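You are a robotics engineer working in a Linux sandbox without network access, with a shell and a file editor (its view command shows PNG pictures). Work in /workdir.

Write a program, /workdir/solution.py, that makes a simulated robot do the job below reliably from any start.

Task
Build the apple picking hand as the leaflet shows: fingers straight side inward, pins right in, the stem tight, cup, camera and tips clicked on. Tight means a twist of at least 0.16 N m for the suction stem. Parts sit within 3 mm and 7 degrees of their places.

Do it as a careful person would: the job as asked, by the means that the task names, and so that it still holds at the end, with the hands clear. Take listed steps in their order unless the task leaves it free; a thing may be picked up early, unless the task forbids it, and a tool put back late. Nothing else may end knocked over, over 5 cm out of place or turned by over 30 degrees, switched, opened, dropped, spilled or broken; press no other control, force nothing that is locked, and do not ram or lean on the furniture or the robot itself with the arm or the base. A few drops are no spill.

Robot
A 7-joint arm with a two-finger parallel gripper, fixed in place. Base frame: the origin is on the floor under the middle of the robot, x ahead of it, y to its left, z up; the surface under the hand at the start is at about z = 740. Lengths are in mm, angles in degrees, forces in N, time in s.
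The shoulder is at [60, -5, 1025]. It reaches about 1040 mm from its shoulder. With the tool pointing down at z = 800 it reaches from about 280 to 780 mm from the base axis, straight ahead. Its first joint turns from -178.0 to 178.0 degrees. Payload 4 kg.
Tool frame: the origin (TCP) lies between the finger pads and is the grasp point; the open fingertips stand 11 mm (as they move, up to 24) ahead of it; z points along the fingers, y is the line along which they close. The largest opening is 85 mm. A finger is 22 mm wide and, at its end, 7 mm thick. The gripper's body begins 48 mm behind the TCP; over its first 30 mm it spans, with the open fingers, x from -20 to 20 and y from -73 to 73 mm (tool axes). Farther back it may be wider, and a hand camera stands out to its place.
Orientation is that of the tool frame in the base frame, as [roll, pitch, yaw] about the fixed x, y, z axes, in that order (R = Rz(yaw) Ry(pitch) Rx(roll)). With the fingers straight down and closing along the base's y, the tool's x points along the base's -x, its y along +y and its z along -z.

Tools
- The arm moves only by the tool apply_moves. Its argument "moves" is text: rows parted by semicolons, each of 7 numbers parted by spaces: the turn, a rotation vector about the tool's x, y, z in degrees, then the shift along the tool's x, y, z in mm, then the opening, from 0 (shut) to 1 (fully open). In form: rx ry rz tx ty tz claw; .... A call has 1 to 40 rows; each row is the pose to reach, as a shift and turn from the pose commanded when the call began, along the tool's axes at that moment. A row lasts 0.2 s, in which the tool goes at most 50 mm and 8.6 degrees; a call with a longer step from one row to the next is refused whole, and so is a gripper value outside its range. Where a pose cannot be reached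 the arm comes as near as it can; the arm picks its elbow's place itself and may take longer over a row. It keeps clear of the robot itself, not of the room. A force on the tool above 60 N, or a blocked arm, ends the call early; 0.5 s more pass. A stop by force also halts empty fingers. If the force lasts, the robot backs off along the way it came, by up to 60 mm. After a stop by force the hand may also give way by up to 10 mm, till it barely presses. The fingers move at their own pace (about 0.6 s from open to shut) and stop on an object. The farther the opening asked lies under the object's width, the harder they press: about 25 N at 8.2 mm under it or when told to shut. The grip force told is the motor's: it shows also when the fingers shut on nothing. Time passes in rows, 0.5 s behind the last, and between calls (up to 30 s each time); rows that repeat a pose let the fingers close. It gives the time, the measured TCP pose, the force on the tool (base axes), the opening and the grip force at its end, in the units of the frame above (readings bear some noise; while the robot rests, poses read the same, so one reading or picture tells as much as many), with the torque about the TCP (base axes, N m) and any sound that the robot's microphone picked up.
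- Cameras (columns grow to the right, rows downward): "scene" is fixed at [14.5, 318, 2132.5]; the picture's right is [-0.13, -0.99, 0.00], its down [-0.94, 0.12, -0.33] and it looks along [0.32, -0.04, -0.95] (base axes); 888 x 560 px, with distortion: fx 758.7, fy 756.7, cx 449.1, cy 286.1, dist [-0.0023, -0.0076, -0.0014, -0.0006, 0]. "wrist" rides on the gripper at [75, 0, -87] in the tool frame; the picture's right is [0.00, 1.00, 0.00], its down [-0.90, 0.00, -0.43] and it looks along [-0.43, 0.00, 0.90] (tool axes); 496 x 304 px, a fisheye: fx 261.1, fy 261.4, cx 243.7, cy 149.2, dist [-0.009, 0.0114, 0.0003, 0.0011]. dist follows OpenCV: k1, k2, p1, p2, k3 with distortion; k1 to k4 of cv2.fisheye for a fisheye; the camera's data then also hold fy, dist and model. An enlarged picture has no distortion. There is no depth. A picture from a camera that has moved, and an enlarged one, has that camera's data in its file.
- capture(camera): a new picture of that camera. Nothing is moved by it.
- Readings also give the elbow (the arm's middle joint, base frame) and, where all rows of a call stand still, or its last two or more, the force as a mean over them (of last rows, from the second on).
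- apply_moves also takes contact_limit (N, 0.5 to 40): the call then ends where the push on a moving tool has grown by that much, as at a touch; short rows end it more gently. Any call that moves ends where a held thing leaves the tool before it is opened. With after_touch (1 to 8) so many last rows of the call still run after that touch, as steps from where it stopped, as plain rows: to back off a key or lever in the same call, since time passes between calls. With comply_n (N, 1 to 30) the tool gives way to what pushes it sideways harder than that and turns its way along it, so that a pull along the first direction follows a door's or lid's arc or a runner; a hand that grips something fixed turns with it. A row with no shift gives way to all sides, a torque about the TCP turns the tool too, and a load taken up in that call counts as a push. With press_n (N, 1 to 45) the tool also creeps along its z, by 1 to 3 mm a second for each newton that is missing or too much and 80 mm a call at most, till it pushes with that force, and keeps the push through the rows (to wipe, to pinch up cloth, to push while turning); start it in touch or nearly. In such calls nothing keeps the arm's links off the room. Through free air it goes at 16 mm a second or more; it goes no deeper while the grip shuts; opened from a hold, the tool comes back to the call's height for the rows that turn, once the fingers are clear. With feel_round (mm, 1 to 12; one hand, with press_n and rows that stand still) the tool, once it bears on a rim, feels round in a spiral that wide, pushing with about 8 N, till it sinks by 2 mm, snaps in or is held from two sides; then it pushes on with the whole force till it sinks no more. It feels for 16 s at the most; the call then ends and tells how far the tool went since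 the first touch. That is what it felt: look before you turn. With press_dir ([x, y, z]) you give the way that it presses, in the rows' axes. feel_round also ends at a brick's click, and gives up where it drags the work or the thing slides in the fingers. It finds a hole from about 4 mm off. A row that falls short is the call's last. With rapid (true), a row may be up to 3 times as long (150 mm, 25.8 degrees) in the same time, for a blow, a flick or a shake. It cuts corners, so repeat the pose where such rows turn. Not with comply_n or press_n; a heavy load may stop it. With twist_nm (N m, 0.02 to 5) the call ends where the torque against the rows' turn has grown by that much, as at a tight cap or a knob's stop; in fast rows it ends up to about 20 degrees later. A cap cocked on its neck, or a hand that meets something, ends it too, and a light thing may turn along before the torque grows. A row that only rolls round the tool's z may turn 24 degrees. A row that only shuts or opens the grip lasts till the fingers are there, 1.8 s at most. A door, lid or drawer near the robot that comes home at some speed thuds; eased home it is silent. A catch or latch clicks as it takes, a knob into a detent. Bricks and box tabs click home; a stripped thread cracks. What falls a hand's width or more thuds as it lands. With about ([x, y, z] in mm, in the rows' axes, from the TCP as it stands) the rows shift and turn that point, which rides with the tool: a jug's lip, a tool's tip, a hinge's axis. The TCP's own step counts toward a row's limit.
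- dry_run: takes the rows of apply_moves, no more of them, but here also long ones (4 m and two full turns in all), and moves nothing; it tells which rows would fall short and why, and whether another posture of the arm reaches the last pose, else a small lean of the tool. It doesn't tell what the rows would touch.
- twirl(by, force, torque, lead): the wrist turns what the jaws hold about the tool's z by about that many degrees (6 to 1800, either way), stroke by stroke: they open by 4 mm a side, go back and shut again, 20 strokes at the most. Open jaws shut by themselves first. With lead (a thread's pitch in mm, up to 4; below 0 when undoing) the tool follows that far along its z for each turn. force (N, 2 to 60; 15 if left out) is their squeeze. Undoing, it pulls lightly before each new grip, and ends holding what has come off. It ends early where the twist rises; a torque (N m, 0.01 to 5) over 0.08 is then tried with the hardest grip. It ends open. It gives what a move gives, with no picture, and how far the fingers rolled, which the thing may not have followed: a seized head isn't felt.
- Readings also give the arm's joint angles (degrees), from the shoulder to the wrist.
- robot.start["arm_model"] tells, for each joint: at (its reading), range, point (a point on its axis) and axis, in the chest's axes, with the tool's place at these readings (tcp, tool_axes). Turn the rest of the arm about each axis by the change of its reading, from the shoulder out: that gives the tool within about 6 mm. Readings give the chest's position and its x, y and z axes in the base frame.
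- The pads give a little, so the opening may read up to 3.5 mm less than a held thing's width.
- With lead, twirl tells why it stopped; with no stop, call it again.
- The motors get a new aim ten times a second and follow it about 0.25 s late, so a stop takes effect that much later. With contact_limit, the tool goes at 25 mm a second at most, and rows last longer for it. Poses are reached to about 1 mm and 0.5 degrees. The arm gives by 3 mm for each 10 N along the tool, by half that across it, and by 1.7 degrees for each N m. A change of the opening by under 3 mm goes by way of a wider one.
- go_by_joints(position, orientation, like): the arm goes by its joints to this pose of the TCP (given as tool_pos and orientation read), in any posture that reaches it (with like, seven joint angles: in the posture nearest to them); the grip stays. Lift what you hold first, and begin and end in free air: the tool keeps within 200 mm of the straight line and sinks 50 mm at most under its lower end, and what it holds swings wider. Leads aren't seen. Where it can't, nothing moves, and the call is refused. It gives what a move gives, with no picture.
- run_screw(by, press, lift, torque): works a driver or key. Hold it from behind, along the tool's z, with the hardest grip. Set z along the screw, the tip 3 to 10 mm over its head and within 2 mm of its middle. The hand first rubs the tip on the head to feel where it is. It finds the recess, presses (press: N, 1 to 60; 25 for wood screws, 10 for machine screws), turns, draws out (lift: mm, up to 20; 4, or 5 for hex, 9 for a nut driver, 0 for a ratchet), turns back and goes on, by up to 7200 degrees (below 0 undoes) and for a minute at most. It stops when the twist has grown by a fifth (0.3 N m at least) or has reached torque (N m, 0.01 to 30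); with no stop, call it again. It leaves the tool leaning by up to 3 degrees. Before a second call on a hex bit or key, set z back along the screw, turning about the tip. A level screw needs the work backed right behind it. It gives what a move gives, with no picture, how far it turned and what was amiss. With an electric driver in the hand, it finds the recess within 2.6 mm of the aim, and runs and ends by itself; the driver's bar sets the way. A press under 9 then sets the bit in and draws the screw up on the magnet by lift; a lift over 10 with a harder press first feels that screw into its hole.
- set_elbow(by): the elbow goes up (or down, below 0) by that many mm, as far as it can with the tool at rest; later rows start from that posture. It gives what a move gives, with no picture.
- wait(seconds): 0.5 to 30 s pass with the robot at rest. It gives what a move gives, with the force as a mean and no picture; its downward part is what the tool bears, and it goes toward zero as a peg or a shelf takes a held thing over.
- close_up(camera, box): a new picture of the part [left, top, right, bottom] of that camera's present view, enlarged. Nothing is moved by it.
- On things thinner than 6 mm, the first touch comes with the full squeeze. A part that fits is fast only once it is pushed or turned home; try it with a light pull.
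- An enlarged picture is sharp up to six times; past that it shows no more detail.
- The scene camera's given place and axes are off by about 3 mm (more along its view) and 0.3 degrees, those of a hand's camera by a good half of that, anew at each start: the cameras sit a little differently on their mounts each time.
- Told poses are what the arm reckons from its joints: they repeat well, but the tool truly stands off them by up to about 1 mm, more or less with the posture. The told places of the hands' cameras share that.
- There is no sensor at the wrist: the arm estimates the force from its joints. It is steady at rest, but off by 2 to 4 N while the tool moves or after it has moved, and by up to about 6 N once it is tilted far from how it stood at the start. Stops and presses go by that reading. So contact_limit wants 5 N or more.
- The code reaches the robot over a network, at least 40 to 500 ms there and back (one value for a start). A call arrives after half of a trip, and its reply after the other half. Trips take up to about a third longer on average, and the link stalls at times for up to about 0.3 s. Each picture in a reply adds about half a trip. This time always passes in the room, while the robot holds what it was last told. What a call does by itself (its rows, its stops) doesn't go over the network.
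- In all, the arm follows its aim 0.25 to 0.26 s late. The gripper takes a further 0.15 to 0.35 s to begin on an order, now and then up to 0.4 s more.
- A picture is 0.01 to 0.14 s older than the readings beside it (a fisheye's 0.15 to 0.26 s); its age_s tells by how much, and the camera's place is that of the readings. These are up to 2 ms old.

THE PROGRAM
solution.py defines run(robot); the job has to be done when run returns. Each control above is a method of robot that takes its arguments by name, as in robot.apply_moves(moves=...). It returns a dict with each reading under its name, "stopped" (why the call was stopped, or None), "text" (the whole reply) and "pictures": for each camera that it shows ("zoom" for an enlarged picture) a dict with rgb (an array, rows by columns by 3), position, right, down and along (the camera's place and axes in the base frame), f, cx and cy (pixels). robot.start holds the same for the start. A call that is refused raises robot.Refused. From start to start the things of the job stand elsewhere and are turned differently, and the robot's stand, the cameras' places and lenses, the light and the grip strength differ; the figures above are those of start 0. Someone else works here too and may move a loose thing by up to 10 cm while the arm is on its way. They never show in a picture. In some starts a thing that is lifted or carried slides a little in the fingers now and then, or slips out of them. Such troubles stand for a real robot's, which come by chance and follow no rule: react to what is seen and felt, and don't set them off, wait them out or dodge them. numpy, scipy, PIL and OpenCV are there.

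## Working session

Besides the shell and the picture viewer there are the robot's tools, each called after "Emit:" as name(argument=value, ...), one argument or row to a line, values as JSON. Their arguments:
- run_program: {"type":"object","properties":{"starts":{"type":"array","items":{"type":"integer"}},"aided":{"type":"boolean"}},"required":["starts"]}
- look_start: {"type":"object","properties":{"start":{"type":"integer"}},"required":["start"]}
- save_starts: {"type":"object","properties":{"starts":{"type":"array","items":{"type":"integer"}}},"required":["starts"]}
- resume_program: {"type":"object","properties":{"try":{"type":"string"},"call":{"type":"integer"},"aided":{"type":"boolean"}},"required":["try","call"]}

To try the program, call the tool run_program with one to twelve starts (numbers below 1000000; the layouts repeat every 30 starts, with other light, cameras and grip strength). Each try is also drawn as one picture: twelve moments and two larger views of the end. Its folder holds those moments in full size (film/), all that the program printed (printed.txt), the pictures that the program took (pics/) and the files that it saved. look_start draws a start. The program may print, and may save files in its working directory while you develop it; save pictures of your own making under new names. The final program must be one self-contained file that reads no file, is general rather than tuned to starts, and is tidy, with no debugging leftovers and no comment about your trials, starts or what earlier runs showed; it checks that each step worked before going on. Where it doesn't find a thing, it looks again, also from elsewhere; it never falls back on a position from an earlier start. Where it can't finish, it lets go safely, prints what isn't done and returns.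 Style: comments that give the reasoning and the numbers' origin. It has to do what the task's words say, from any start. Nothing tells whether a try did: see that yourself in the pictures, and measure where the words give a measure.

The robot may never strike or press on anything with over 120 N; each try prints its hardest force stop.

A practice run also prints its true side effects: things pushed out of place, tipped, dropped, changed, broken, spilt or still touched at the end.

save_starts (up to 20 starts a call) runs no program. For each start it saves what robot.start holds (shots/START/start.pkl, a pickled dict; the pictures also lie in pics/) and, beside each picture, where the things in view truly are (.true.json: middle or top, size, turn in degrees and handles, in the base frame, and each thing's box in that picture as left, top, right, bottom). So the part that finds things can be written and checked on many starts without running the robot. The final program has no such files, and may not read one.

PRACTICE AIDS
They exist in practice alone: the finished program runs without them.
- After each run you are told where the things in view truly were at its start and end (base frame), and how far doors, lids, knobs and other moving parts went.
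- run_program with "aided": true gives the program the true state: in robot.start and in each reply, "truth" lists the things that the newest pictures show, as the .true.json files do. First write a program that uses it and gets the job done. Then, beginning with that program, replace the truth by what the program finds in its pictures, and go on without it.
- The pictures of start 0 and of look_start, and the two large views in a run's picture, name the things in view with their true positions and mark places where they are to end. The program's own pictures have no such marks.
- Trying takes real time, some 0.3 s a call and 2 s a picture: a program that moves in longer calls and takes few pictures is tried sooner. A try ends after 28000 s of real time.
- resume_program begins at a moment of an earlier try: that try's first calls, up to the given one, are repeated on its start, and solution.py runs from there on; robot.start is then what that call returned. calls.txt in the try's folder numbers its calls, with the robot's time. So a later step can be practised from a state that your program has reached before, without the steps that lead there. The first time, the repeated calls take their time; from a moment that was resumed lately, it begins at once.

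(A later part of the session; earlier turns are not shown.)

```bash
cd /workdir/dev; cat src/40_world.py
```

```text
# --------------------------------------------------------------------------------------
# What stands where. Every picture checks all the things that it shows and adds new ones,
# so parts that were moved or dropped are found just as they were at first.
# --------------------------------------------------------------------------------------
class Thing(Body):
    """Something on the table. host is the rack or the palm that it sits in, seat its place on the palm."""

    def __init__(self, kind, pose, height, host=None):
        super().__init__(kind.shape, pose)
        self.kind, self.host, self.seat = kind, host, None
        self.height = height        # of its origin over the table; one picture can't tell it well
        self.up = pose[2, :3]       # in its own frame; each fit sets out from this, lest the errors add up
        self.score, self.scale = 0.0, 0.0       # how well and at how many pixels per mm it was seen
        self.view = None                        # the view that last showed it
        self.tumbled = False                    # whether its pose took several views to find
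        self.fast = self.checked = False        # once seated: clicked or screwed tight; seen to be home

    @property
    def upright(self):
        return abs(self.pose[2, 2]) > 0.98

    @property
    def settled(self):
        """Whether its pose is beyond doubt. A leaning part can pass for a flat one with up to 0.75."""
        return self.tumbled or self.score >= (0.8 if self.host is None else SURE)

    def doubt(self):
        """After the hand has been at a loose part, it has to be found anew."""
        if self.seat is None:
            self.score, self.tumbled = LIKELY, False


class World:
    def __init__(self):
        self.things, self.table = [], TABLE_Z
        self.vacated = []       # spots of the table where parts have stood
        self.anchor = None      # the palm's pose as it was first measured closely

    def one(self, kind):
        return next((thing for thing in self.things if thing.kind is kind), None)

    @property
    def palm(self):
        return self.one(PALM)

    def loose(self, kind):
        return [thing for thing in self.things if thing.kind is kind and thing.seat is None]

    def seated(self, seat):
        return next((thing for thing in self.things if thing.seat is seat), None)

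    def free_seats(self, kind):
        return [seat for seat in kind.seats if self.seated(seat) is None]

    def missing(self, kind):
        return sum(thing.kind is kind and thing.score >= SURE for thing in self.things) < len(kind.seats)

    def besides(self, thing):
        return [other for other in self.things if other is not thing]

    def solid(self):
        """The things that are surely there, and so may be counted on to hide others."""
        return [thing for thing in self.things if thing.score >= SURE or thing.kind not in PARTS]

    def refine(self, view, thing, others, reach=10, yaws=(0,)):
        """A copy of the thing, fitted to the picture within reach of where it is taken to be."""
        kind, scale = thing.kind, view.scale(thing.middle)
        pose = turn_about(thing.middle, turn_onto(thing.pose[:3, :3] @ thing.up, Z)) @ thing.pose
        pose[2, 3] = self.table + thing.height
        others = others + [Body(kind.content.shape, pose @ slot) for slot in kind.slots]
        pose = view.sweep(kind.shape, [turn_about(thing.middle, Z * yaw) @ pose for yaw in yaws],
                          grid(reach, 1.5 / scale), others, kind.colour)
        # Seen end on, a tilt is hard to tell from a shift, so the fit is also tried without one.
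        steady = thing.upright if thing.host is None else kind is PIN
        fits = []
        for tilt_play in (0.1,) if steady else (0.1, 1.5):
            found = Thing(kind, pose, thing.height, thing.host)
            found.pose = view.fit(found, others, (3, 3, 0.3, tilt_play, tilt_play, 4))
            found.score = view.match(found, others, kind.colour if kind in PARTS else None)
            found.view, found.scale = view, scale
            fits.append(found)
        return fits[-1] if fits[-1].score > fits[0].score + 0.05 else fits[0]

    def track(self, view, thing):
        """Bring a thing's pose up to date. False if the view would show it but doesn't."""
        others = [other for other in self.solid() if other is not thing]
        if view.edges(thing, others).share_seen < 0.5:
            return True
        found = self.refine(view, thing, others, yaws=(0,) if thing.kind.round and thing.upright else (0, -3, 3))
        closer = found.scale > 0.6 * thing.scale
        if found.score < (SURE if thing.kind in PARTS and closer and not thing.tumbled else LIKELY):
            # In its rack it may merely be hidden by one of its like that has fallen against it.
            middle = place(thing.pose, thing.shape.painted_corners.mean(axis=0))
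            return thing.host is not None and view.read(view.masks[thing.kind.colour], view.project(middle))
        moved = apart(found.pose, thing.pose)[0] > 5
        if (closer and not thing.tumbled) or (found.score >= SURE and (closer or moved)):
            thing.pose, thing.score, thing.scale = found.pose, found.score, found.scale
        thing.view = view
        return True

    def anchor_palm(self, pose):
        """The palm is screwed down: where it seems to have shifted, the frame has, and all else with it."""
        offset = shift((pose - self.palm.pose)[:3, 3])
        for thing in self.things:
            thing.pose = offset @ thing.pose
        self.palm.pose = self.anchor = pose
        self.table = pose[2, 3] - DISC_HEIGHT

    def sight_palm(self, view):
        """Put the palm, with what is on it, where this view has it. False if the view doesn't show it well.

        The arm's error differs from posture to posture, so each step needs its own sighting.
        All of them set out from the anchor, lest their errors add up.
        """
        palm, others = Body(PALM.shape, self.anchor), self.besides(self.palm)
        start = view.sweep(palm.shape, [palm.pose], grid(5, 1.5 / view.scale(palm.middle)), others)
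        palm.pose = view.fit(palm, others, (3, 3, 0.15, 0.01, 0.01, 1), start=start)
        if view.edges(palm, others).share_seen < 0.15 or view.match(palm, others) < 0.45:
            return False
        change = palm.pose @ inverse(self.palm.pose)
        for thing in self.things:
            if thing.kind is PALM or thing.seat is not None:
                thing.pose = change @ thing.pose
        return True

    def find_fixture(self, view, kind, patches):
        """The palm by its disc, the holder by its socket, or a rack by the parts in it."""
        if kind.content:
            looks = [stocked(kind, numbers)
                     for count in (3, 2, 1) for numbers in itertools.combinations(range(3), count)]
        else:
            looks = [(kind.shape, kind.shape.solids[kind is HOLDER])]
        height = DISC_HEIGHT * (kind is PALM)
        others = [thing for thing in self.things if thing.kind not in (kind, kind.content) and thing.score >= SURE]
        best = None
        for blob, (shape, corners) in itertools.product(patches, looks):
            upright = shift(Z * (self.table + height))
            if max(view.lay_on(blob, corners, turn(Z * yaw) @ upright)[0] for yaw in range(0, 180, 20)) < 0.3:
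                continue
            laid = [view.lay_on(blob, corners, turn(Z * yaw) @ upright) for yaw in range(0, 360, 3)]
            most = max(overlap for overlap, _ in laid)
            poses = [pose for overlap, pose in laid if overlap > 0.75 * most]
            scale = view.scale(poses[0][:3, 3])
            body = Body(shape, view.sweep(shape, poses, grid(9, 2 / scale), []))
            body.pose = view.fit(body, others, (3, 3, 0.3, 0.05, 0.05, 4))
            score = view.match(body, others)
            if (score > (best.score if best else 0.5) and view.edges(body, others).share_seen > 0.6
                    and (kind is PALM or not body.touches(self.palm, -3))):
                best = Thing(kind, body.pose, height)
                best.score, best.scale = score, scale
                if score > 0.7 and not kind.content:        # a rack that is one slot off does as well
                    break
        return best

    def find_palm(self, view):
        patches = blobs(view.masks[PALM.colour] & ~view.cover(view.screens), bridge=3)
        return self.find_fixture(view, PALM, [blob for blob in patches if self.at_hand(view, blob)])

    def at_hand(self, view, blob):
        """Whether a blob lies ahead of the robot and within its reach, unlike things on other tables."""
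        arm = view.cast(centroid(blob), self.table) - SHOULDER
        return arm[0] > 0 and 200 < np.hypot(*arm[:2]) < 980

    def find_leaflet(self, view):
        """It stands behind the palm and faces the robot; its edges tell just where."""
        ground = shift(-DISC_HEIGHT * Z) @ self.palm.pose @ shift(170 * X)
        step = 2.5 / view.scale(ground[:3, 3])
        offsets = grid(300, step)
        offsets = offsets[np.abs(offsets[:, 0]) < 90] @ ground[:3, :3].T
        pose = view.sweep(LEAFLET.shape, [ground @ turn(Z * yaw) for yaw in range(-16, 17, 2)],
                          offsets, [], LEAFLET.colour)
        return self.refine(view, Thing(LEAFLET, pose, 0.0), [], yaws=np.arange(-2, 2.1, 0.5))

    def find_part(self, view, kind, blob):
        """The likeliest way in which a part of this kind, in a rack or on the table, makes this blob."""
        corners, others = kind.shape.painted_corners, self.solid()
        found = [self.refine(view, Thing(kind, rack.pose @ slot, slot[2, 3], rack), others, reach=4)
                 for rack in self.things if rack.kind.content is kind
                 for slot in rack.kind.slots if view.overlap(blob, place(rack.pose @ slot, corners)) > 0.12]
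        found = [part for part in found
                 if not any(other.kind is kind and apart(other.pose, part.pose)[0] < 15 for other in others)]
        for rest in kind.rests:
            if max((part.score for part in found), default=0) > (0.7 if found and found[0].host else 0.95):
                break
            alike = kind.round and abs(rest[2, 2]) > 0.98
            laid = [view.lay_on(blob, corners, shift(Z * self.table) @ turn(Z * yaw) @ rest)
                    for yaw in range(0, 360, 360 if alike else 6)]
            # A blob's shape leaves in doubt which end is which, so each quarter turn gets its chance.
            for quarter in range(0, len(laid), 15):
                overlap, pose = max(laid[quarter:quarter + 15], key=lambda pair: pair[0])
                if overlap > 0.3:
                    found.append(self.refine(view, Thing(kind, pose, rest[2, 3]), others, reach=6,
                                             yaws=(0,) if alike else (0, -4, 4, -10, 10)))
        found = [part for part in found
                 if part.host is not None or not any(part.touches(other, -2) for other in others)]
        # Where the picture is too coarse to tell, a part most likely stands as it was put out.
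        return max(found, key=lambda part: part.score + 0.12 * (part.pose[2, 2] > 0.98) / part.scale, default=None)

    def find_tumbled(self, views, kind, spot):
        """A part near spot that lies anyhow, on or against other things, from views of several sides."""
        guesses = [part for part in self.loose(kind)
                   if np.linalg.norm((part.middle - spot)[:2]) < (15 if part.settled else 60)]
        self.things = [thing for thing in self.things if thing not in guesses]
        others = self.solid()

        def rated(part):
            weights = [view.edges(part, others).share_seen + 1e-6 for view in views]
            part.score = np.average([max(view.match(part, others, colour) for colour in {kind.colour, kind.hue})
                                     for view in views], weights=weights) * min(1, sum(weights))
            return part

        def fitted(pose, play):
            for _ in range(2):
                pose = views[0].fit(Body(kind.shape, pose), others, np.repeat(play, 3), also=views[1:])
            part = Thing(kind, pose, pose[2, 3] - self.table)
            for seat in self.free_seats(kind):
                if any(np.less(apart(self.palm.pose @ seat @ twin, pose), (3, 10)).all() for twin in kind.twins):
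                    part.host, part.seat = self.palm, seat
            return part

        def possible(part):
            """It must bear on something. One of its ends may stick in a socket, but not its middle."""
            lowest = part.heights.min() - self.table
            borne = lowest < 4 or any(part.touches(other, 3) for other in others)
            sunk = lowest < -3 or any(other.shape.distance(place(inverse(other.pose), [part.middle]), 3) < 1
                                      for other in others)
            return part.seat is not None or (borne and not sunk)

        def candidates(view, colour):
            known = [thing for thing in others if thing.kind is kind or colour == 'pale']
            largest = (2 * kind.shape.radius * view.scale(spot + 80 * Z)) ** 2
            return [blob for blob in self.patches(view, colour, known) if cv2.contourArea(blob) < largest][:8]

        patches = {view: [blob for colour in {kind.colour, kind.hue} for blob in candidates(view, colour)]
                   for view in views}
        meetings = [(point, pairs) for point, pairs in triangulate(patches, self.table + np.arange(4, 170, 2))
                    if np.linalg.norm((point - spot)[:2]) < 90]
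        found = [fitted(pose, (3, 15)) for point, pairs in meetings[:4]
                 for pose in poses_by_outline(kind, point, pairs)]
        # It may also have fallen straight into a seat, where little of it shows.
        found += [fitted(self.palm.pose @ seat, (0.5, 0.7)) for seat in self.free_seats(kind)]
        # A free fit always does a little better than one that keeps to the table.
        best = max(map(rated, guesses + list(filter(possible, found))),
                   key=lambda part: part.score + 0.08 * (part in guesses), default=None)
        if best is None or best.score < 0.5:        # in three views at once, that is as good as SURE in one
            return None
        best.tumbled, best.score = True, max(best.score, SURE)
        best.view, best.scale = views[-1], views[-1].scale(best.middle)
        self.things.append(best)
        return best

    def patches(self, view, colour, known, bridge=5):
        """Blobs of a colour on the table that neither the robot, the leaflet nor these things account for."""
        screened = view.cover([*view.screens, self.one(LEAFLET)], grow=5)
        found = blobs(view.masks[colour] & ~screened & ~view.cover(known), bridge)
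        ground = found and view.masks['brown'] | screened | view.cover(self.things)

        def on_table(blob):
            """With table all round, unlike a leaf on the floor."""
            middle = centroid(blob)
            around = middle + ring(np.linalg.norm(blob - middle, axis=1).max() + 5, 0)[:, :2]
            return self.at_hand(view, blob) and view.read(ground, around).mean() > 0.7

        return list(filter(on_table, found))

    def unexplained(self, view, colour, wanted, but=()):
        """Any thing has pale, grey or dark spots, but only its like shares a part's hue."""
        known = [thing for thing in self.things
                 if thing not in but and (colour in ('pale', 'grey', 'dark') or thing.kind is wanted)]
        return self.patches(view, colour, known)

    def hints(self, view, kind):
        """Spots where the view shows at least 30 square mm of a part's colour, but no part for sure."""
        doubtful = [part for part in self.loose(kind) if part.score < SURE]
        spots = [(view.cast(centroid(blob), self.table + 20), cv2.contourArea(blob))
                 for blob in self.unexplained(view, kind.colour, kind, doubtful)[:3]]
        return [spot for spot, area in spots if area > 30 * view.scale(spot) ** 2]

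    def add_parts(self, view, kind):
        """Parts that overlap in the picture make one blob, which gives them up one by one."""
        for _ in self.free_seats(kind):
            count = len(self.things)
            for blob in self.unexplained(view, kind.colour, kind)[:6]:
                part = self.find_part(view, kind, blob)
                if part is not None and part.score > LIKELY:
                    self.things.append(part)
            if len(self.things) == count:
                break

    def add_fixture(self, view, kind, lost):
        """Find a rack or the holder that is unknown or lost.

        A rack that is taken to stand too far along still matches fairly well. So it is also
        looked for anew whenever one of its sort of parts seems to lie outside it.
        """
        old, content = self.one(kind), kind.content
        contested = old is not None and not lost
        if contested and not (content and old.view is view and self.patches(
                view, content.colour, [part for part in self.things if part.kind is content and part.host])):
            return
        if content:
            pitch = int(SLOT_OFFSETS[-1] * view.scale(view.cast(view.centre, self.table + 50)))
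            patches = self.patches(view, content.colour, list(filter(None, map(self.seated, content.seats))), pitch)
        else:
            patches = self.unexplained(view, 'grey', kind, [old])
        found = self.find_fixture(view, kind, patches)
        others = [thing for thing in self.solid() if thing.kind not in (kind, content)]
        if lost and content and not found:      # an empty rack has no colour to go by
            found = self.refine(view, old, others, reach=35, yaws=range(-24, 25, 3))
            found = found if found.score >= SURE else None
        elif found and contested:
            old_score, new_score = (self.refine(view, rack, others, reach=3).score for rack in (old, found))
            found = found if new_score > old_score + 0.04 and apart(old.pose, found.pose)[0] > 8 else None
        if found:
            # Whatever was taken to be in the old one, or where the new one stands, is found anew.
            self.things = [thing for thing in self.besides(old) if not (old and thing.host is old)
                           and not (thing.kind in PARTS and thing.touches(found, -2))] + [found]

    def update(self, view):
        """Check the known things against the view, then account for the colours that are left over."""
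        doubtful = [thing for thing in self.things if thing.kind in PARTS and thing.seat is None
                    and thing.score < SURE and view.frames(view.project(thing.middle))]
        self.things = [thing for thing in self.things if thing not in doubtful]
        gone = [thing for thing in self.things
                if thing.kind not in (PALM, LEAFLET) and thing.seat is None and not self.track(view, thing)]
        self.things = [thing for thing in self.things if thing not in gone or thing.kind not in PARTS]
        # A rack comes before the parts that it holds, and plain colours before the doubtful ones.
        for kind in (FINGER_RACK, PIN_RACK, FINGER, PIN, CUP, STEM, TIP, HOLDER, CAMERA, FILTER):
            if kind in PARTS:
                self.add_parts(view, kind)
            else:
                self.add_fixture(view, kind, self.one(kind) in gone)
```

```bash
cd /workdir/dev; sed -n 1,330p src/70_task.py
```

```text
# --------------------------------------------------------------------------------------
# The job.
# --------------------------------------------------------------------------------------
TOUCH = 7.0         # N: just over the force reading's error in motion
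PRESS = 14.0        # N: enough for the clicks; from about 20 N the parts slide between the pads
SHOVE = 25.0        # N: with the shut fingers, for a part that stands proud
HOME = 1.2          # mm: a part this near its seat is in; the task allows 3
ASKEW = 5.0         # degrees: the task allows 7
TIGHT = 0.22        # N m: a good third over the 0.16 that is asked for
PITCH = 1.5         # mm a turn, of the stem's thread


class Builder:
    def __init__(self, robot):
        self.arm, self.world = Arm(robot), World()
        self.planner = Planner(self.world, self.arm)
        scene = robot.start['pictures']['scene']
        self.whole_scene = View(scene, Arm.camera_pose(scene), [])
        self.scene_error, self.done = np.zeros(3), []
        self.kind = self.grasp = self.goal = None       # of the part in the hand
        self.wary = False       # whether the present part has given trouble, and so may lie anyhow
        self.fumbles = 0        # grasps in a row that came to nothing
        self.pin_lifts = collections.deque((-0.3, -0.8, 0.2))       # mm: heights to try in a post's hole

    # ---- getting about and looking ----

    def travel(self, goal):
        arm = self.arm
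        load = [Body(self.kind.shape, self.grasp.hold)] if self.grasp else []
        for fell_short in (False, True):
            if fell_short or (arm.wound_up and apart(arm.pose, goal)[0] > 140):
                self.unwind()
            arm.move(self.planner.route(goal, arm.width, load))
            length, angle = apart(arm.pose, goal)
            if length < 6 and angle < 3:
                return
        raise Trouble('the arm fell short of its goal')

    @contextlib.contextmanager
    def venture(self, opening=None):
        """Work close to things from the present pose. On trouble, open the jaws this far and come back."""
        haven = self.arm.aim
        try:
            yield
        except Trouble:
            if opening and self.arm.opening < opening:
                self.arm.grip(opening)
            self.arm.follow(between(self.arm.aim, haven, 8))
            raise

    def unwind(self):
        """Put the arm's posture right. The hand may swing for that, so it first rises over the leaflet."""
        point = (SHOULDER + 420 * outward(self.arm.pose[:3, 3])) * (1, 1, 0) + Z * (self.world.table + 340)
        above = within_reach(shift(Z * (point[2] - self.arm.pose[2, 3])) @ self.arm.aim)
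        self.arm.move(between(self.arm.aim, above, 40))
        with contextlib.suppress(Trouble):      # rows still work in an odd posture, if not everywhere
            self.arm.unwind(point)

    def look(self):
        view = self.arm.hand_view(WIDE)
        self.world.update(view)
        return view

    def hover(self, point, height=170, roll=None):
        """Go above a point, which the hand camera then has near the middle of its picture."""
        roll = easy_roll(roll_of(self.arm.pose)) if roll is None else roll
        radius = np.clip(np.linalg.norm((point - SHOULDER)[:2]), 290, 800)
        for up in range(height, 420, 25):
            spot = (SHOULDER + radius * outward(point)) * (1, 1, 0) + Z * (self.world.table + up)
            pose = within_reach(upright_tool(spot, roll))
            if self.planner.clear(hand_bodies(pose, FULL_OPENING), self.world.things, 20):
                break
        self.travel(pose)
        if self.arm.opening < 50:
            self.arm.grip(60)

    def scene_view(self, point, half_width):
        whole = self.whole_scene
        half = np.minimum(half_width * whole.scale(point) * whole.size / whole.size[0], whole.size / 2)
        centre = np.clip(whole.project(point), half, whole.size - half)
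        view = self.arm.scene_view((*(centre - half), *(centre + half)))
        view.pose = shift(self.scene_error) @ view.pose
        return view

    def lookouts(self, near):
        """Points from above which the hand camera covers the table, the nearest first."""
        points = [SHOULDER + place(turn(Z * np.clip(heading(near - SHOULDER) + bearing, -75, 75)), radius * X)
                  for radius, bearings in ((450, (-50, 0, 50)), (720, (-45, -15, 15, 45))) for bearing in bearings]
        return sorted(points, key=lambda point: np.linalg.norm((point - self.arm.pose[:3, 3])[:2]))

    def step_aside(self):
        """Draw the arm back to one side and then the other, first away from the scene camera."""
        ahead = self.world.palm.middle - SHOULDER
        away = -1 if np.cross(ahead, self.whole_scene.eye - SHOULDER)[2] > 0 else 1
        for side in (away, -away):
            bearing = np.clip(heading(ahead) + side * 60, -70, 70)      # a mast may stand beside the robot
            with contextlib.suppress(Trouble):
                self.hover(SHOULDER + place(turn(Z * bearing), 300 * X), 320)
            yield

    def overlook(self):
        view = self.scene_view(self.world.palm.middle - 60 * outward(self.world.palm.middle), 640)
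        self.world.update(view)
        return view

    def glimpses_of_palm(self):
        """Where the palm seems to be: by the scene camera, and failing that from over the table."""
        yield self.world.find_palm(self.scene_view(self.arm.pose[:3, 3], 2000))
        for point in self.lookouts(self.arm.pose[:3, 3]):
            with contextlib.suppress(Trouble):
                self.hover(point, 320, roll=0)
            yield self.world.find_palm(self.scene_view(point, 2000))
            yield self.world.find_palm(self.arm.hand_view(WIDE))

    def survey(self):
        """Find the kit from above, then measure the palm closely with the hand camera."""
        world = self.world
        self.unwind()
        for guess in filter(None, self.glimpses_of_palm()):
            world.things, leaflets = [guess], []
            for _ in itertools.chain([None], self.step_aside()):
                leaflets.append(world.find_leaflet(self.scene_view(guess.middle, 900)))
                world.things = world.besides(world.one(LEAFLET)) + [max(leaflets, key=lambda thing: thing.score)]
                self.overlook()
                if world.one(LEAFLET).score > 0.5 and all(map(world.one, (*PARTS, FINGER_RACK, PIN_RACK, HOLDER))):
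                    break
            for roll in (None, -90, 90):
                with contextlib.suppress(Trouble):
                    self.hover(guess.middle, 200, roll)
                if not self.arm.calibrate_camera():
                    continue
                view = self.arm.hand_view(WIDE)
                palm, before = world.find_palm(view), guess.pose
                if palm:
                    world.anchor_palm(view.fit(palm, [], (3, 3, 5, 0.01, 0.01, 2)))
                    guess.score, self.scene_error = palm.score, (guess.pose - before)[:3, 3]
                    world.update(view)
                    return
        raise Trouble('the palm was not found')

    def study(self, kind, spot):
        """Look at a spot from above, and from two more sides unless that settles it. Gives the part there."""
        world, views, first = self.world, [], easy_roll(roll_of(self.arm.pose))
        for roll in [first] + sorted((-115, 0, 115), key=lambda roll: abs(roll - first))[1:]:
            self.hover(spot, roll=roll)
            views.append(self.look())
            seen = [part for part in world.loose(kind) if part.view is views[-1]]
            part = min(seen, key=lambda part: np.linalg.norm(part.middle - spot), default=None)
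            if part and (part.settled if self.wary else part.score >= SURE):
                if np.linalg.norm(part.middle - spot) < 40 or not world.missing(kind):
                    return part
        return world.find_tumbled(views, kind, spot)

    def leads(self, kind):
        """Lists of spots where a missing part may be. Each further list takes a wider search."""
        world = self.world
        yield [part.middle for part in world.loose(kind) if part.score < SURE]
        self.hover(self.arm.pose[:3, 3], 220)
        yield world.hints(self.look(), kind)
        for _ in self.step_aside():
            yield world.hints(self.overlook(), kind)
        for fixture in filter(None, map(world.one, (PALM, FINGER_RACK, PIN_RACK, HOLDER))):
            yield [fixture.middle]
        # From beside the palm the camera sees in under its disc.
        for point in [*place(world.palm.pose, ring(110, 0, sides=4)), *self.lookouts(world.palm.middle)]:
            with contextlib.suppress(Trouble):
                self.hover(point, 220, easy_roll(heading(point - world.palm.middle) - heading(point - SHOULDER)))
            yield world.hints(self.look(), kind)

    def muster(self, kind):
        """Search until all the parts of this kind are known: one that has fallen may lie in the way."""
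        studied = []
        for spots in self.leads(kind):
            for spot in spots:
                if self.world.missing(kind) and all(np.linalg.norm((spot - old)[:2]) > 20 for old in studied):
                    studied.append(spot)
                    self.study(kind, spot)
            if not self.world.missing(kind):
                return

    def locate(self, kind):
        """A part of this kind that is not yet done with, just seen by the hand camera."""
        for _ in range(4):
            self.muster(kind)
            parts = [part for part in self.world.things
                     if part.kind is kind and part.score >= SURE and not part.checked]
            if not parts:
                break
            # Strays go first, then the nearer parts: that leaves room to lean the hand toward the farther ones.
            part = min(parts, key=lambda part: (part.seat is None, part.host is not None,
                                                np.linalg.norm(part.middle - SHOULDER)))
            part = part if part.seat is not None else self.study(kind, part.middle)
            if part:
                return part
        raise Failure(f'no {kind.name} was found')

    # ---- taking a part ----

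    def take(self, part):
        arm, kind, plan = self.arm, part.kind, None
        for looks in range(5):
            # Looks from two sides differ by a millimetre, and each might favour a grasp from the other.
            plan = (looks > 1 and self.planner.revise(plan._replace(part=part))) or self.planner.plan(part)
            if part.host is None and (plan is None or self.fumbles > 1):
                return self.rake(part)
            if plan is None:
                raise Trouble(f'the hand has no room to take the {kind.name}')
            part, grasp, visit, self.goal = plan
            ready = visit.tool @ shift(-STAND_OFF * Z)
            length, angle = apart(arm.pose, ready)
            if length < 7 and angle < 5:
                break
            arm.grip(visit.opening)
            self.travel(ready)
            self.look()
            if part not in self.world.things:
                near = [other for other in self.world.loose(kind) if np.linalg.norm(other.middle - part.middle) < 15]
                if not near:
                    raise Trouble(f'the {kind.name} is no longer where it was')
                part = near[0]
        else:
            self.fumbles += 1
            raise Trouble(f'the looks at the {kind.name} do not agree')
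        if arm.opening != visit.opening:
            arm.grip(visit.opening)
        arm.go(ready)
        self.fumbles += 1
        part.doubt()
        with self.venture(visit.opening):
            arm.go(visit.tool, step=5, contact_limit=TOUCH + 2)
            closing, racked = arm.pose, part.host is not None and part.host.kind is PIN_RACK
            if racked:
                self.draw_pin(part, visit)
            arm.grip(0)
            if not -4 < arm.width - grasp.width < 3:        # the pads give by up to 3.5 mm
                raise Trouble(f'the jaws did not close on the {kind.name}')
        # The pads centre the part between them and square it up; along them it stays as it stood.
        slip = (inverse(closing) @ visit.tool)[:3, 3] * (1, 0, 1)
        self.kind, self.grasp, self.fumbles = kind, grasp._replace(hold=shift(slip) @ grasp.hold), 0
        self.world.things.remove(part)
        if part.host is None:
            self.world.vacated.append(part.middle)
        for offset in () if racked else visit.exit:
            arm.go(shift(offset) @ closing, step=6)

    def rake(self, part):
        """Draw a part that the jaws can't get round toward the open, with the shut fingers' ends."""
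        arm, self.fumbles = self.arm, 0
        part.doubt()
        tool, way = self.planner.rake(part)
        arm.grip(0)
        self.travel(tool @ shift(-STAND_OFF * Z))
        arm.follow(between(arm.aim, tool, 4), contact_limit=TOUCH)
        bearing = shift(-RAKE_DEPTH * Z) @ arm.press(-Z, TOUCH)
        # It goes slowly, lest a round part roll off.
        arm.follow([bearing] + between(bearing, shift(way) @ bearing, 2), contact_limit=2 * TOUCH)
        arm.go(arm.aim @ shift(-STAND_OFF * Z), step=10)
        self.wary = True

    def draw_pin(self, pin, visit):
        """Draw a pin out of its post.

        The rack is so light that any rub drags it along; it then cocks on the pin and locks.
        So the pin is levelled, which gives it 0.5 mm of play all round. Until only its point is
        in, it is held with a mere 4 N, which lets it yield as much again.
        """
        arm, rack, closing = self.arm, pin.host, self.arm.pose
        way_out = -rack.pose[:3, 0] * np.linalg.norm(visit.exit[0])
        level = turn_about(place(pin.pose, PIN.depth / 2 * Z), turn_onto(pin.pose[:3, 2], way_out)) @ closing
        level = shift(Z * self.pin_lifts[0]) @ level
        arm.grip(PIN.grips[0][1] - 1.5)
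        with self.venture():
            arm.move([level] + between(level, shift(22 * unit(way_out)) @ level, 3))
            arm.opening = 0
            arm.go(shift(way_out) @ level, step=3)
            moved = self.world.refine(arm.hand_view(WIDE), rack, [], reach=36, yaws=range(-8, 9, 2))
            dragged = (moved.pose @ inverse(rack.pose) @ pin.pose - pin.pose)[:3, 3]
            if moved.score > LIKELY and (way_out - dragged) @ unit(way_out) < PIN.depth - 2:
                self.pin_lifts.rotate(-1)
                raise Trouble('the pin took its rack along')

    def check_grip(self):
        if self.grasp and self.arm.width < self.grasp.width - 7:
            self.arm.grip(self.grasp.width + 8)
            self.grasp = None
            raise Trouble(f'the {self.kind.name} slipped out of the fingers')

    def sight_held(self, view):
        """Measure how the part sits in the jaws: it can slide along the pads and turn between them."""
        kind, tool = self.kind, self.arm.pose
        taken, pads = Body(kind.shape, tool @ self.grasp.hold), tool @ shift(Z * (fingertip(self.grasp.width) - 8))
        others = [thing for thing in self.world.things if thing.seat is not None]

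        def fitted(pose, play, start=None):
            return Body(kind.shape, view.fit(Body(kind.shape, pose), others, play, pads, start, swell=2))

        def merit(body):
            """From 0 to 2. Of two fits that look alike, the one with less slip is the likelier."""
            length, angle = apart(pads, body.pose @ inverse(taken.pose) @ pads)
            return sum(view.match(body, others, kind.hue, way) for way in (None, tool[:3, 0])) - (length + angle) / 70

        # A freer fit may wander along the line of sight unnoticed, so it bears a handicap.
        part, play = fitted(taken.pose, (0.4, 0.3, 0.3, 0.7, 1.5, 0.7)), (2, 0.3, 3, 1.5, 15, 0.7)
        if view.match(part, others, kind.hue, tool[:3, 0]) < 0.8:
            handicaps = {part: 0}
            for angle, reach in itertools.product(range(-30, 31, 3), (1.6, 14)):
                # A tapered part may lie flat on either pad, which leans it by 2 degrees.
                poses = [pads @ turn((lean, angle, 0)) @ inverse(pads) @ taken.pose for lean in (0, -2, 2)]
                start = view.sweep(kind.shape, poses, grid(reach, 0.8, tool[:3, 0], tool[:3, 2]), others, kind.hue)
                handicaps[fitted(taken.pose, play, start)] = 0.08
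                handicaps[fitted(start, play)] = 0.1 if self.wary else 0.28
            part = max(handicaps, key=lambda body: merit(body) - handicaps[body])
        self.grasp = self.grasp._replace(hold=inverse(tool) @ part.pose)
        return part

    # ---- putting it in ----

    def sight_fingers(self, view):
        """A finger can lean by a degree or two in its socket."""
        for seat in FINGER.seats:
            finger = self.world.seated(seat)
            if finger and len(view.edges(finger, self.world.besides(finger)).points) > 100:
                finger.pose = view.fit(finger, self.world.besides(finger), (0.2, 0.2, 0.1, 0.7, 0.7, 0.7),
                                       finger.pose @ shift(10 * Z), swell=2)

    def line_up(self):
        """Bring the held part before its berth, judging both by the same picture."""
        visit = self.planner.put(self.kind, self.grasp, self.goal)
```

```bash
cd /workdir/dev; sed -n 331,580p src/70_task.py; cat tail.py
```

```text
        back = 60 if self.kind is FINGER else 10        # any lower, and the cup would hide a finger's foot
        for _ in range(4):
            hold, tool = self.grasp.hold, visit.tool
            self.travel(within_reach(shift(visit.exit[-1] + back * unit(visit.exit[-1])) @ tool))
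            self.check_grip()
            view = self.arm.hand_view(WIDE if self.kind is PIN else NEAR)
            view.screens.append(self.sight_held(view))
            self.world.sight_palm(view)
            if self.kind is TIP:
                self.sight_fingers(view)
            visit = self.planner.put(self.kind, self.grasp, self.goal)
            length, angle = apart(tool, visit.tool)
            if length < 8 and angle < 3 and apart(hold, self.grasp.hold)[0] < 1.5:
                break
        self.travel(shift(visit.exit[-1]) @ visit.tool)
        return visit

    def insert(self, visit):
        """Slide the held part into its seat or slot. True if it clicks, or is in by the arm's pose."""
        arm, kind, axis = self.arm, self.kind, unit(visit.exit[0])
        depth = kind.depth if visit.berth.seat is not None else visit.berth.host.kind.depth
        # The stem goes no farther than the start of its thread.
        home = shift(axis * (6 if kind is STEM else 0)) @ visit.tool
        arm.go(shift(axis * (depth + 2)) @ visit.tool, step=4, contact_limit=TOUCH + 2)
        arm.sounds.clear()
        arm.follow(between(arm.aim, home, 2.5), contact_limit=TOUCH)
        self.check_grip()
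        # A part that is held by its very end would spring out under the full force; a shove can follow.
        force = 5 if kind is STEM or visit.berth.seat is None else PRESS if self.grasp.cost < 3 else TOUCH
        off = (arm.press(-axis, force) - home)[:3, 3]
        if off @ axis > 3 and not self.clicked():
            off = (arm.press(-axis, max(force, 9), feel_round=3) - home)[:3, 3]
        # Feeling round, it may also sink down beside its seat.
        return self.clicked() or (off @ axis < 4 and np.linalg.norm(np.cross(off, axis)) < 6)

    def clicked(self):
        return any('snap' in sound or 'click' in sound for sound in self.arm.sounds)

    def let_go(self, opening):
        self.arm.grip(opening)
        self.grasp = None
        self.arm.go(self.arm.aim @ shift(-STAND_OFF * Z), step=12)

    def put(self):
        """Put the held part into a seat, or else down where it can be taken better."""
        arm, kind = self.arm, self.kind
        visit = self.line_up()
        berth = visit.berth
        with self.venture():
            if berth.host is None:
                for offset in reversed(visit.exit[:-1]):
                    arm.go(shift(offset) @ visit.tool, step=6)
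                if arm.follow(between(arm.aim, visit.tool, 3), contact_limit=TOUCH):
                    arm.follow([arm.pose])
            elif not self.insert(visit):
                raise Trouble(f'the {kind.name} did not go in')
        self.let_go(visit.opening)
        part = Thing(kind, berth.pose, berth.pose[2, 3] - self.world.table, berth.host)
        part.seat, part.score = berth.seat, 1.0
        part.fast = berth.seat is not None and kind is not STEM and self.clicked()
        if berth.host is None:      # once let go on the table, it may have tipped or rolled
            part.height -= part.heights.min() - self.world.table
            part.doubt()
        self.world.things.append(part)

    # ---- making sure ----

    def vantages(self, part):
        """Tool poses from which to look at a seated part, each from a new side, the best first.

        A good one shows its outer end, and from enough to the side to tell how far out that is.
        """
        world, here, axis = self.world, self.arm.pose, part.pose[:3, 2]
        end = place(part.pose, ring(4, part.shape.corners[:, 2].max() - 3, sides=8))
        tools = [within_reach(upright_tool(end.mean(axis=0) + 30 * axis + Z * up, roll))
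                 for up in (40, 90, 140) for roll in range(-135, 136, 45)]
        tools = [here] + [tool for tool in tools
                          if self.planner.clear(hand_bodies(tool, self.arm.width), world.things, 10)]

        def eye(tool):
            return (tool @ self.arm.mount)[:3, 3]

        def cost(tool):
            hidden = np.any([other.hides(end, eye(tool), grow=0) for other in world.besides(part)], axis=0)
            return 2 * hidden.mean() + (angle_between(eye(tool) - end[0], axis) < 16) + sum(apart(here, tool)) / 500

        while tools:
            best = min(tools, key=cost)
            yield best
            tools = [tool for tool in tools if np.linalg.norm((eye(tool) - eye(best))[:2]) > 50]

    def inspect(self, part):
        """Measure a part at its seat. Gives how far it stands proud, and how far it leans."""
        kind, others = part.kind, self.world.besides(part)
        aside = 1.5 if kind in (FILTER, TIP) else 0.15      # its play across the seat
        for tool in itertools.islice(self.vantages(part), 3):
            if tool is not self.arm.pose:
                self.travel(tool)
            view = self.arm.hand_view(NEAR)
            self.world.sight_palm(view)
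            home = Body(kind.shape, self.planner.seat_pose(kind, part.seat))
            across, abreast, axis = home.pose[:3, :3].T
            fits = []
            for outs in (np.arange(-1, 2, 0.7), np.arange(2, kind.depth + 1, 0.7)):
                start = view.sweep(kind.shape, [shift(axis * out) @ home.pose for out in outs],
                                   grid(1.6, 0.4, across, abreast), others, kind.hue)
                fits.append(view.fit(home, others, (aside, aside, 5, 1.5, 1.5, 1.5), home.pose, start, swell=2))
            scores = [np.mean([view.match(Body(kind.shape, pose), others, hue) for hue in (None, kind.hue)])
                      for pose in fits]
            if max(scores) > 0.45:
                part.pose = fits[np.argmax(scores)]
                return (part.pose - home.pose)[:3, 3] @ axis, angle_between(part.pose[:3, 2], axis)
        self.world.things.remove(part)
        raise Trouble(f'the {kind.name} is not on its seat')

    def reach_for(self, part, grasps):
        """Bring the hand to its stand-off at a seated part, for the first of these grasps that has room."""
        berth = self.planner.berth_of(part)
        for margin, grasp in itertools.product(MARGINS, grasps):
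            visit = self.planner.visit(part.kind, grasp, self.planner.options(part.kind, grasp, [berth]),
                                       self.world.besides(part), margin)
            if visit:
                self.arm.grip(visit.opening if grasp.width else 0)
                self.travel(visit.tool @ shift(-STAND_OFF * Z))
                self.arm.go(visit.tool, step=5, contact_limit=TOUCH + 2)
                return visit
        raise Trouble(f'the hand has no room at the {part.kind.name}')

    def shove(self, part):
        """Push a part home with the shut fingers: their ends for most, their side for a pin."""
        top, axis, end = part.shape.corners[:, 2].max() + 4, part.pose[:3, 2], fingertip(0)
        if part.kind is PIN:
            holds = [frame(Y, side * X, (-side * (11 + top), 0, end - 7)) for side in (1, -1)]
        else:
            holds = [frame(Y, -Z, (0, 0, end + top))]
        visit = self.reach_for(part, [Grasp(hold, 0, 0) for hold in holds])
        self.arm.follow(between(self.arm.aim, shift(-axis * (part.kind.depth + 4)) @ visit.tool, 2.5),
                        contact_limit=TOUCH)
        self.arm.press(-axis, SHOVE)
        # After so hard a push the aim can lie 10 mm deeper than reckoned.
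        self.arm.go(shift(12 * axis) @ visit.tool, step=6)
        self.arm.go(self.arm.aim @ shift(-STAND_OFF * Z))
        self.arm.grip(40)

    def screw(self, stem, way):
        """Turn the stem down (way 1) until the twist reaches TIGHT, or off again (-1). True if it is tight."""
        arm = self.arm
        seat = self.planner.seat_pose(STEM, stem.seat)
        stem.pose = shift(Z * (stem.pose - seat)[2, 3]) @ seat
        visit = self.reach_for(stem, grasps_of(STEM)[:1])
        arm.grip(0)
        arm.press(-Z, 5)
        for _ in range(2):      # the thread has four turns
            stopped = arm.call('twirl', by=1080 * way, force=15, torque=TIGHT if way > 0 else 2 * TIGHT,
                               lead=PITCH * way)['stopped']
            if stopped:
                break
        arm.aim, arm.opening = arm.pose, arm.width
        self.let_go(visit.opening)
        return way > 0 and bool(stopped) and 'torque' in stopped

    def secure(self, part):
        """Check that a part is home, and see to it if it isn't."""
        kind = part.kind
        for last in (False, False, True):
            proud, lean = self.inspect(part)
            # A picture from above tells a finger's height only to 4 mm; its pin is the better gauge.
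            allowed = 4.5 if kind is FINGER else 2.8 if part.fast or last else HOME
            if (part.fast or kind in (FILTER, FINGER, PIN)) and lean < ASKEW and proud < allowed:
                part.pose, part.checked = part.pose @ shift(-proud * Z), True
                self.wary = self.arm.knocked = False
                return
            if last:
                break
            if kind is STEM:
                part.fast = self.screw(part, 1)
            else:
                with contextlib.suppress(Trouble):
                    self.shove(part)
                    part.fast = kind is not PIN       # at home under twice the force of a click
        if kind is PIN:
            raise Failure(f'a pin sticks {proud:.1f} mm short of home')
        if kind is STEM:
            self.screw(part, -1)
        self.world.things.remove(part)
        raise Trouble(f'the {kind.name} stands {proud:.1f} mm proud and leans by {lean:.0f} degrees')

    def fit_all(self, kind):
        """Fill the seats of this kind, always taking the step that the state of things calls for."""
        misses, troubles = 0, collections.Counter()
        for _ in range(20 + 15 * len(kind.seats)):      # three steps a part if all goes well
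            unchecked = [part for part in self.world.things if part.seat is not None and not part.checked]
            try:
                self.check_grip()
                if self.grasp:
                    self.goal = None if misses > 2 else self.goal       # a new grasp may do better
                    misses += 1
                    self.put()
                elif unchecked:
                    self.secure(unchecked[0])
                elif self.planner.free_seats(kind):
                    part, misses = self.locate(kind), 0
                    if part.seat is None:
                        self.take(part)
                else:
                    return
            except Trouble as trouble:
                troubles[str(trouble)] += 1
                if troubles[str(trouble)] > 8:
                    raise Failure(trouble) from None
                print(f'Trying again, since {trouble}.')
                self.wary = True
        raise Failure(f'the {kind.name} could not be fitted')

    def build(self):
        self.survey()
        for kind in PARTS:
            self.fit_all(kind)
            self.done.append(kind)

    def withdraw(self):
        """Put down what is still in the hand, and take the hand clear."""
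        with contextlib.suppress(Trouble):
            self.check_grip()
            if self.grasp:
                self.goal = None
                self.put()
        with contextlib.suppress(Trouble):
            if self.grasp:      # with no better place, it is set on whatever is under it
                down = shift(Z * (self.world.table + 20 - self.arm.pose[2, 3])) @ self.arm.aim
                self.arm.follow(between(self.arm.aim, down, 5), contact_limit=TOUCH)
                self.let_go(self.grasp.width + 8)
            self.hover(self.arm.pose[:3, 3], 280)


def run(robot):
    builder = Builder(robot)
    try:
        builder.build()
        print('The hand is built.')
    except (Trouble, Failure) as reason:
        left = ', '.join(kind.name for kind in PARTS if kind not in builder.done)
        print(f'Gave up, since {reason}. Not done: {left}.')
    builder.withdraw()


# ---- dev harness ----
import pickle as _pk, time as _time, traceback as _tb
np.set_printoptions(suppress=True, linewidth=200, precision=2)
def _pv(T): return np.r_[T[:3,3], turn_of(T)].round(2)
_B = []; _MAX = 1500
def LOG(*a):
    with open('log.txt', 'a') as f: print(*a, file=f)
def _bare(r):
    d = dict(r); d['pictures'] = {c: {a: b for a, b in p.items() if a != 'rgb'} for c, p in (r.get('pictures') or {}).items()}
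    return d
_K = {k.name: k for k in (*PARTS, PALM, LEAFLET, HOLDER, FINGER_RACK, PIN_RACK)}
def _snap(b):
    w = b.world
    def ix(t): return next((n for n, o in enumerate(w.things) if o is t), None)
    def sx(k, seat): return next((n for n, o in enumerate(k.seats) if o is seat), None)
    return dict(things=[(t.kind.name, t.pose, t.height, ix(t.host), sx(t.kind, t.seat), t.score, t.scale) for t in w.things], flags=[(t.tumbled, t.fast, t.checked) for t in w.things], ups=[t.up for t in w.things],
                w={a: getattr(w, a) for a in ('table', 'vacated', 'anchor')}, err=b.scene_error,
                arm={a: getattr(b.arm, a) for a in ('mount', 'aim', 'opening', 'tare', 'pose', 'width', 'joints', 'elbow', 'force')},
                kind=b.kind and b.kind.name, grasp=b.grasp and tuple(b.grasp), goal=b.goal and b.kind and sx(b.kind, b.goal.seat))
def _restore(b, d):
    w = b.world; w.__dict__.update(d['w']); b.arm.__dict__.update(d['arm']); b.scene_error = d['err']
    w.things = [Thing(_K[t[0]], t[1], t[2]) for t in d['things']]
    for t, (_, _, _, host, seat, t.score, t.scale) in zip(w.things, d['things']):
        t.host = None if host is None else w.things[host]; t.seat = None if seat is None else t.kind.seats[seat]
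    for n, t in enumerate(w.things): t.tumbled, t.fast, t.checked = d['flags'][n] if 'flags' in d else (False, t.seat is not None, t.seat is not None)
    for t, up in zip(w.things, d.get('ups', ())): t.up = up
    b.kind = d['kind'] and _K[d['kind']]; b.grasp = d['grasp'] and Grasp(*d['grasp'])
    if b.grasp and d['goal'] is not None: b.goal = b.planner.seat_berth(b.kind, b.kind.seats[d['goal']])
class _Rec:
    def __init__(s, robot):
        s._r = robot; s.start = robot.start; s.Refused = robot.Refused; s.n = 0; s.t = 0
        s.f = None if type(robot).__name__ == 'Replay' else open('rec.pkl', 'wb')
        s.dump(('start', {}, _bare(robot.start)))
    def dump(s, x):
        if s.f: _pk.dump(x, s.f); s.f.flush()
    def __getattr__(s, name):
        def call(**k):
            s.n += 1
            if s.n > _MAX: raise SystemError('too many calls')
            try: r = getattr(s._r, name)(**k)
            except s.Refused as e:
                s.dump((name, k, str(e))); LOG(s.n, 'REFUSED', name, e); raise
            s.dump((name, {a: b for a, b in k.items() if a != 'moves'}, _bare(r), _snap(_B[0]) if name == 'close_up' else None))
            if 'time_s' not in r:
                LOG(' ', s.n, name, k); return r
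            s.t = r['time_s']
            kk = {a: (b.count(';') + 1 if a == 'moves' else b) for a, b in k.items() if a not in ('press_dir', 'position', 'orientation', 'like')}
            LOG(' ', s.n, name[:5], kk, 't', r['time_s'], r['tool_pos'], 'F', r['ft_force'], 'w', '%s/%.0f' % (r['grip_width'], r['finger_force']), 'q', np.round(r['joint angles']).astype(int), r.get('heard') or '', r.get('fingers rolled') or '', r['stopped'] or '')
            return r
        return call
def _draw(view, bodies, name):
    im = view.rgb.copy(); sc = view.screens
    for b in bodies:
        view.screens = [s for s in sc if s is not b]
        e = view.edges(b, [o for o in bodies if o is not b], 2000); p = np.round(e.pixels).astype(int)
        im[p[:, 1], p[:, 0]] = (0, 255, 0) if getattr(b, 'score', 1) >= SURE else (255, 0, 255)
    view.screens = sc
    cv2.imwrite('v%03d_%s.jpg' % (_B[0].arm.robot.n, name), im[..., ::-1], [cv2.IMWRITE_JPEG_QUALITY, 92])
_LOGF = 'log.txt'
def _wrap(cls, name, after):
    f = getattr(cls, name)
    def g(self, *a, **k):
        pre = getattr(self, 'grasp', None)
        r = f(self, *a, **k)
        try: after(self, r, pre, *a)
        except Exception: LOG('HARNESS', _tb.format_exc())
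        return r
    setattr(cls, name, g)
_wrap(Builder, '__init__', lambda s, r, p, *a: _B.insert(0, s))
def _upd(s, r, p, view):
    LOG('UPDATE', ' '.join('%s:%.2f%s' % (t.kind.name[-4:], t.score, '' if t.upright or t.host else 'L') for t in s.things if t.view is view), '| n', len(s.things)); _draw(view, s.things, 'look')
_wrap(World, 'update', _upd)
_wrap(World, 'sight_palm', lambda s, r, p, v: LOG('PALM', r, _pv(s.palm.pose), 'seen %.2f match %.2f' % (v.edges(s.palm, s.besides(s.palm)).share_seen, v.match(s.palm, s.besides(s.palm)))))
_ref = World.refine
def _refine(s, view, thing, others, reach=10, **k):
    r = _ref(s, view, thing, others, reach, **k)
    if reach > 30: LOG('DRAW', _pv(inverse(thing.pose) @ r.pose)[[0, 1, 5]], '%.2f' % r.score)
    return r
World.refine = _refine
_wrap(Arm, 'calibrate_camera', lambda s, r, p: LOG('CALIB', r, _pv(s.mount)))
_wrap(Arm, 'hand_view', lambda s, r, p, *a: setattr(s, 'last_view', r))
def _tl(T): return 'tilt %d roll %d' % (angle_between(T[:3, 2], -Z), roll_of(T))
_wrap(Planner, 'plan', lambda s, r, p, part: r and LOG('PLAN', part.kind.name, _pv(r.part.pose), _tl(r.visit.tool), 'cost %.1f %.1f' % (r.grasp.cost, r.visit.cost), 'open', r.visit.opening, 'hold', _pv(r.grasp.hold), 'to', r.goal.host and r.goal.host.kind.name))
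_wrap(Planner, 'rake', lambda s, r, p, part: LOG('RAKE', part.kind.name, part.middle.round(), _tl(r[0]), r[1].round()))
def _held(s, r, p, view):
    pads = shift(Z * (fingertip(p.width) - 8))
    LOG('HELD', s.kind.name, 'moved', _pv(inverse(pads) @ s.grasp.hold @ inverse(p.hold) @ pads), 'foot', (s.grasp.hold - p.hold)[:3, 3], 'match %.2f' % view.match(r, []))
_wrap(Builder, 'sight_held', _held)
def _put(s, r, p, kind, grasp, goal):
    LOG('PUT', kind.name, _tl(r.tool), 'at', _pv(r.tool)[:3], 'open', r.opening, r.berth.host and r.berth.host.kind.name)
    v = s.arm.last_view
    if len(v.screens) > 1 and not hasattr(v, 'drawn'): v.drawn = 1; _draw(v, s.world.things + v.screens[1:], 'held')
_wrap(Planner, 'put', _put)
_wrap(Builder, 'insert', lambda s, r, p, v: LOG('INSERT', s.kind.name, bool(r), s.arm.sounds))
_insp = Builder.inspect
def _inspect(s, part, *a, **k):
    r = None
    try: r = _insp(s, part, *a, **k); return r
    finally:
        v = s.arm.last_view
        LOG('INSPECT', part.kind.name, r and np.round(r, 2), 'match %.2f' % v.match(part, s.world.besides(part))); _draw(v, s.world.besides(part) + [part], 'insp')
Builder.inspect = _inspect
def _tum(s, r, p, views, kind, spot):
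    LOG('TUMBLED', kind.name, np.round(spot), r and ('%.2f' % r.score, np.round(r.middle, 1), 'axis', r.pose[:3, 2], 'low %.1f' % (r.heights.min() - s.table), r.seat is not None))
    for n, v in enumerate(views): _draw(v, s.things, 'tum%d' % n)
_wrap(World, 'find_tumbled', _tum)
_print = print
def print(*a, file=None):
    if file: return _print(*a, file=file)
    _print('[%d]' % _B[0].arm.robot.n, *a); LOG('SAY', *a)
_run = run
def run(robot):
    t = _time.time(); r = _Rec(robot)
    try: _run(r)
    except Exception: LOG(_tb.format_exc()); raise
    print('calls', r.n, 'sim', r.t, 'real', round(_time.time() - t))
```

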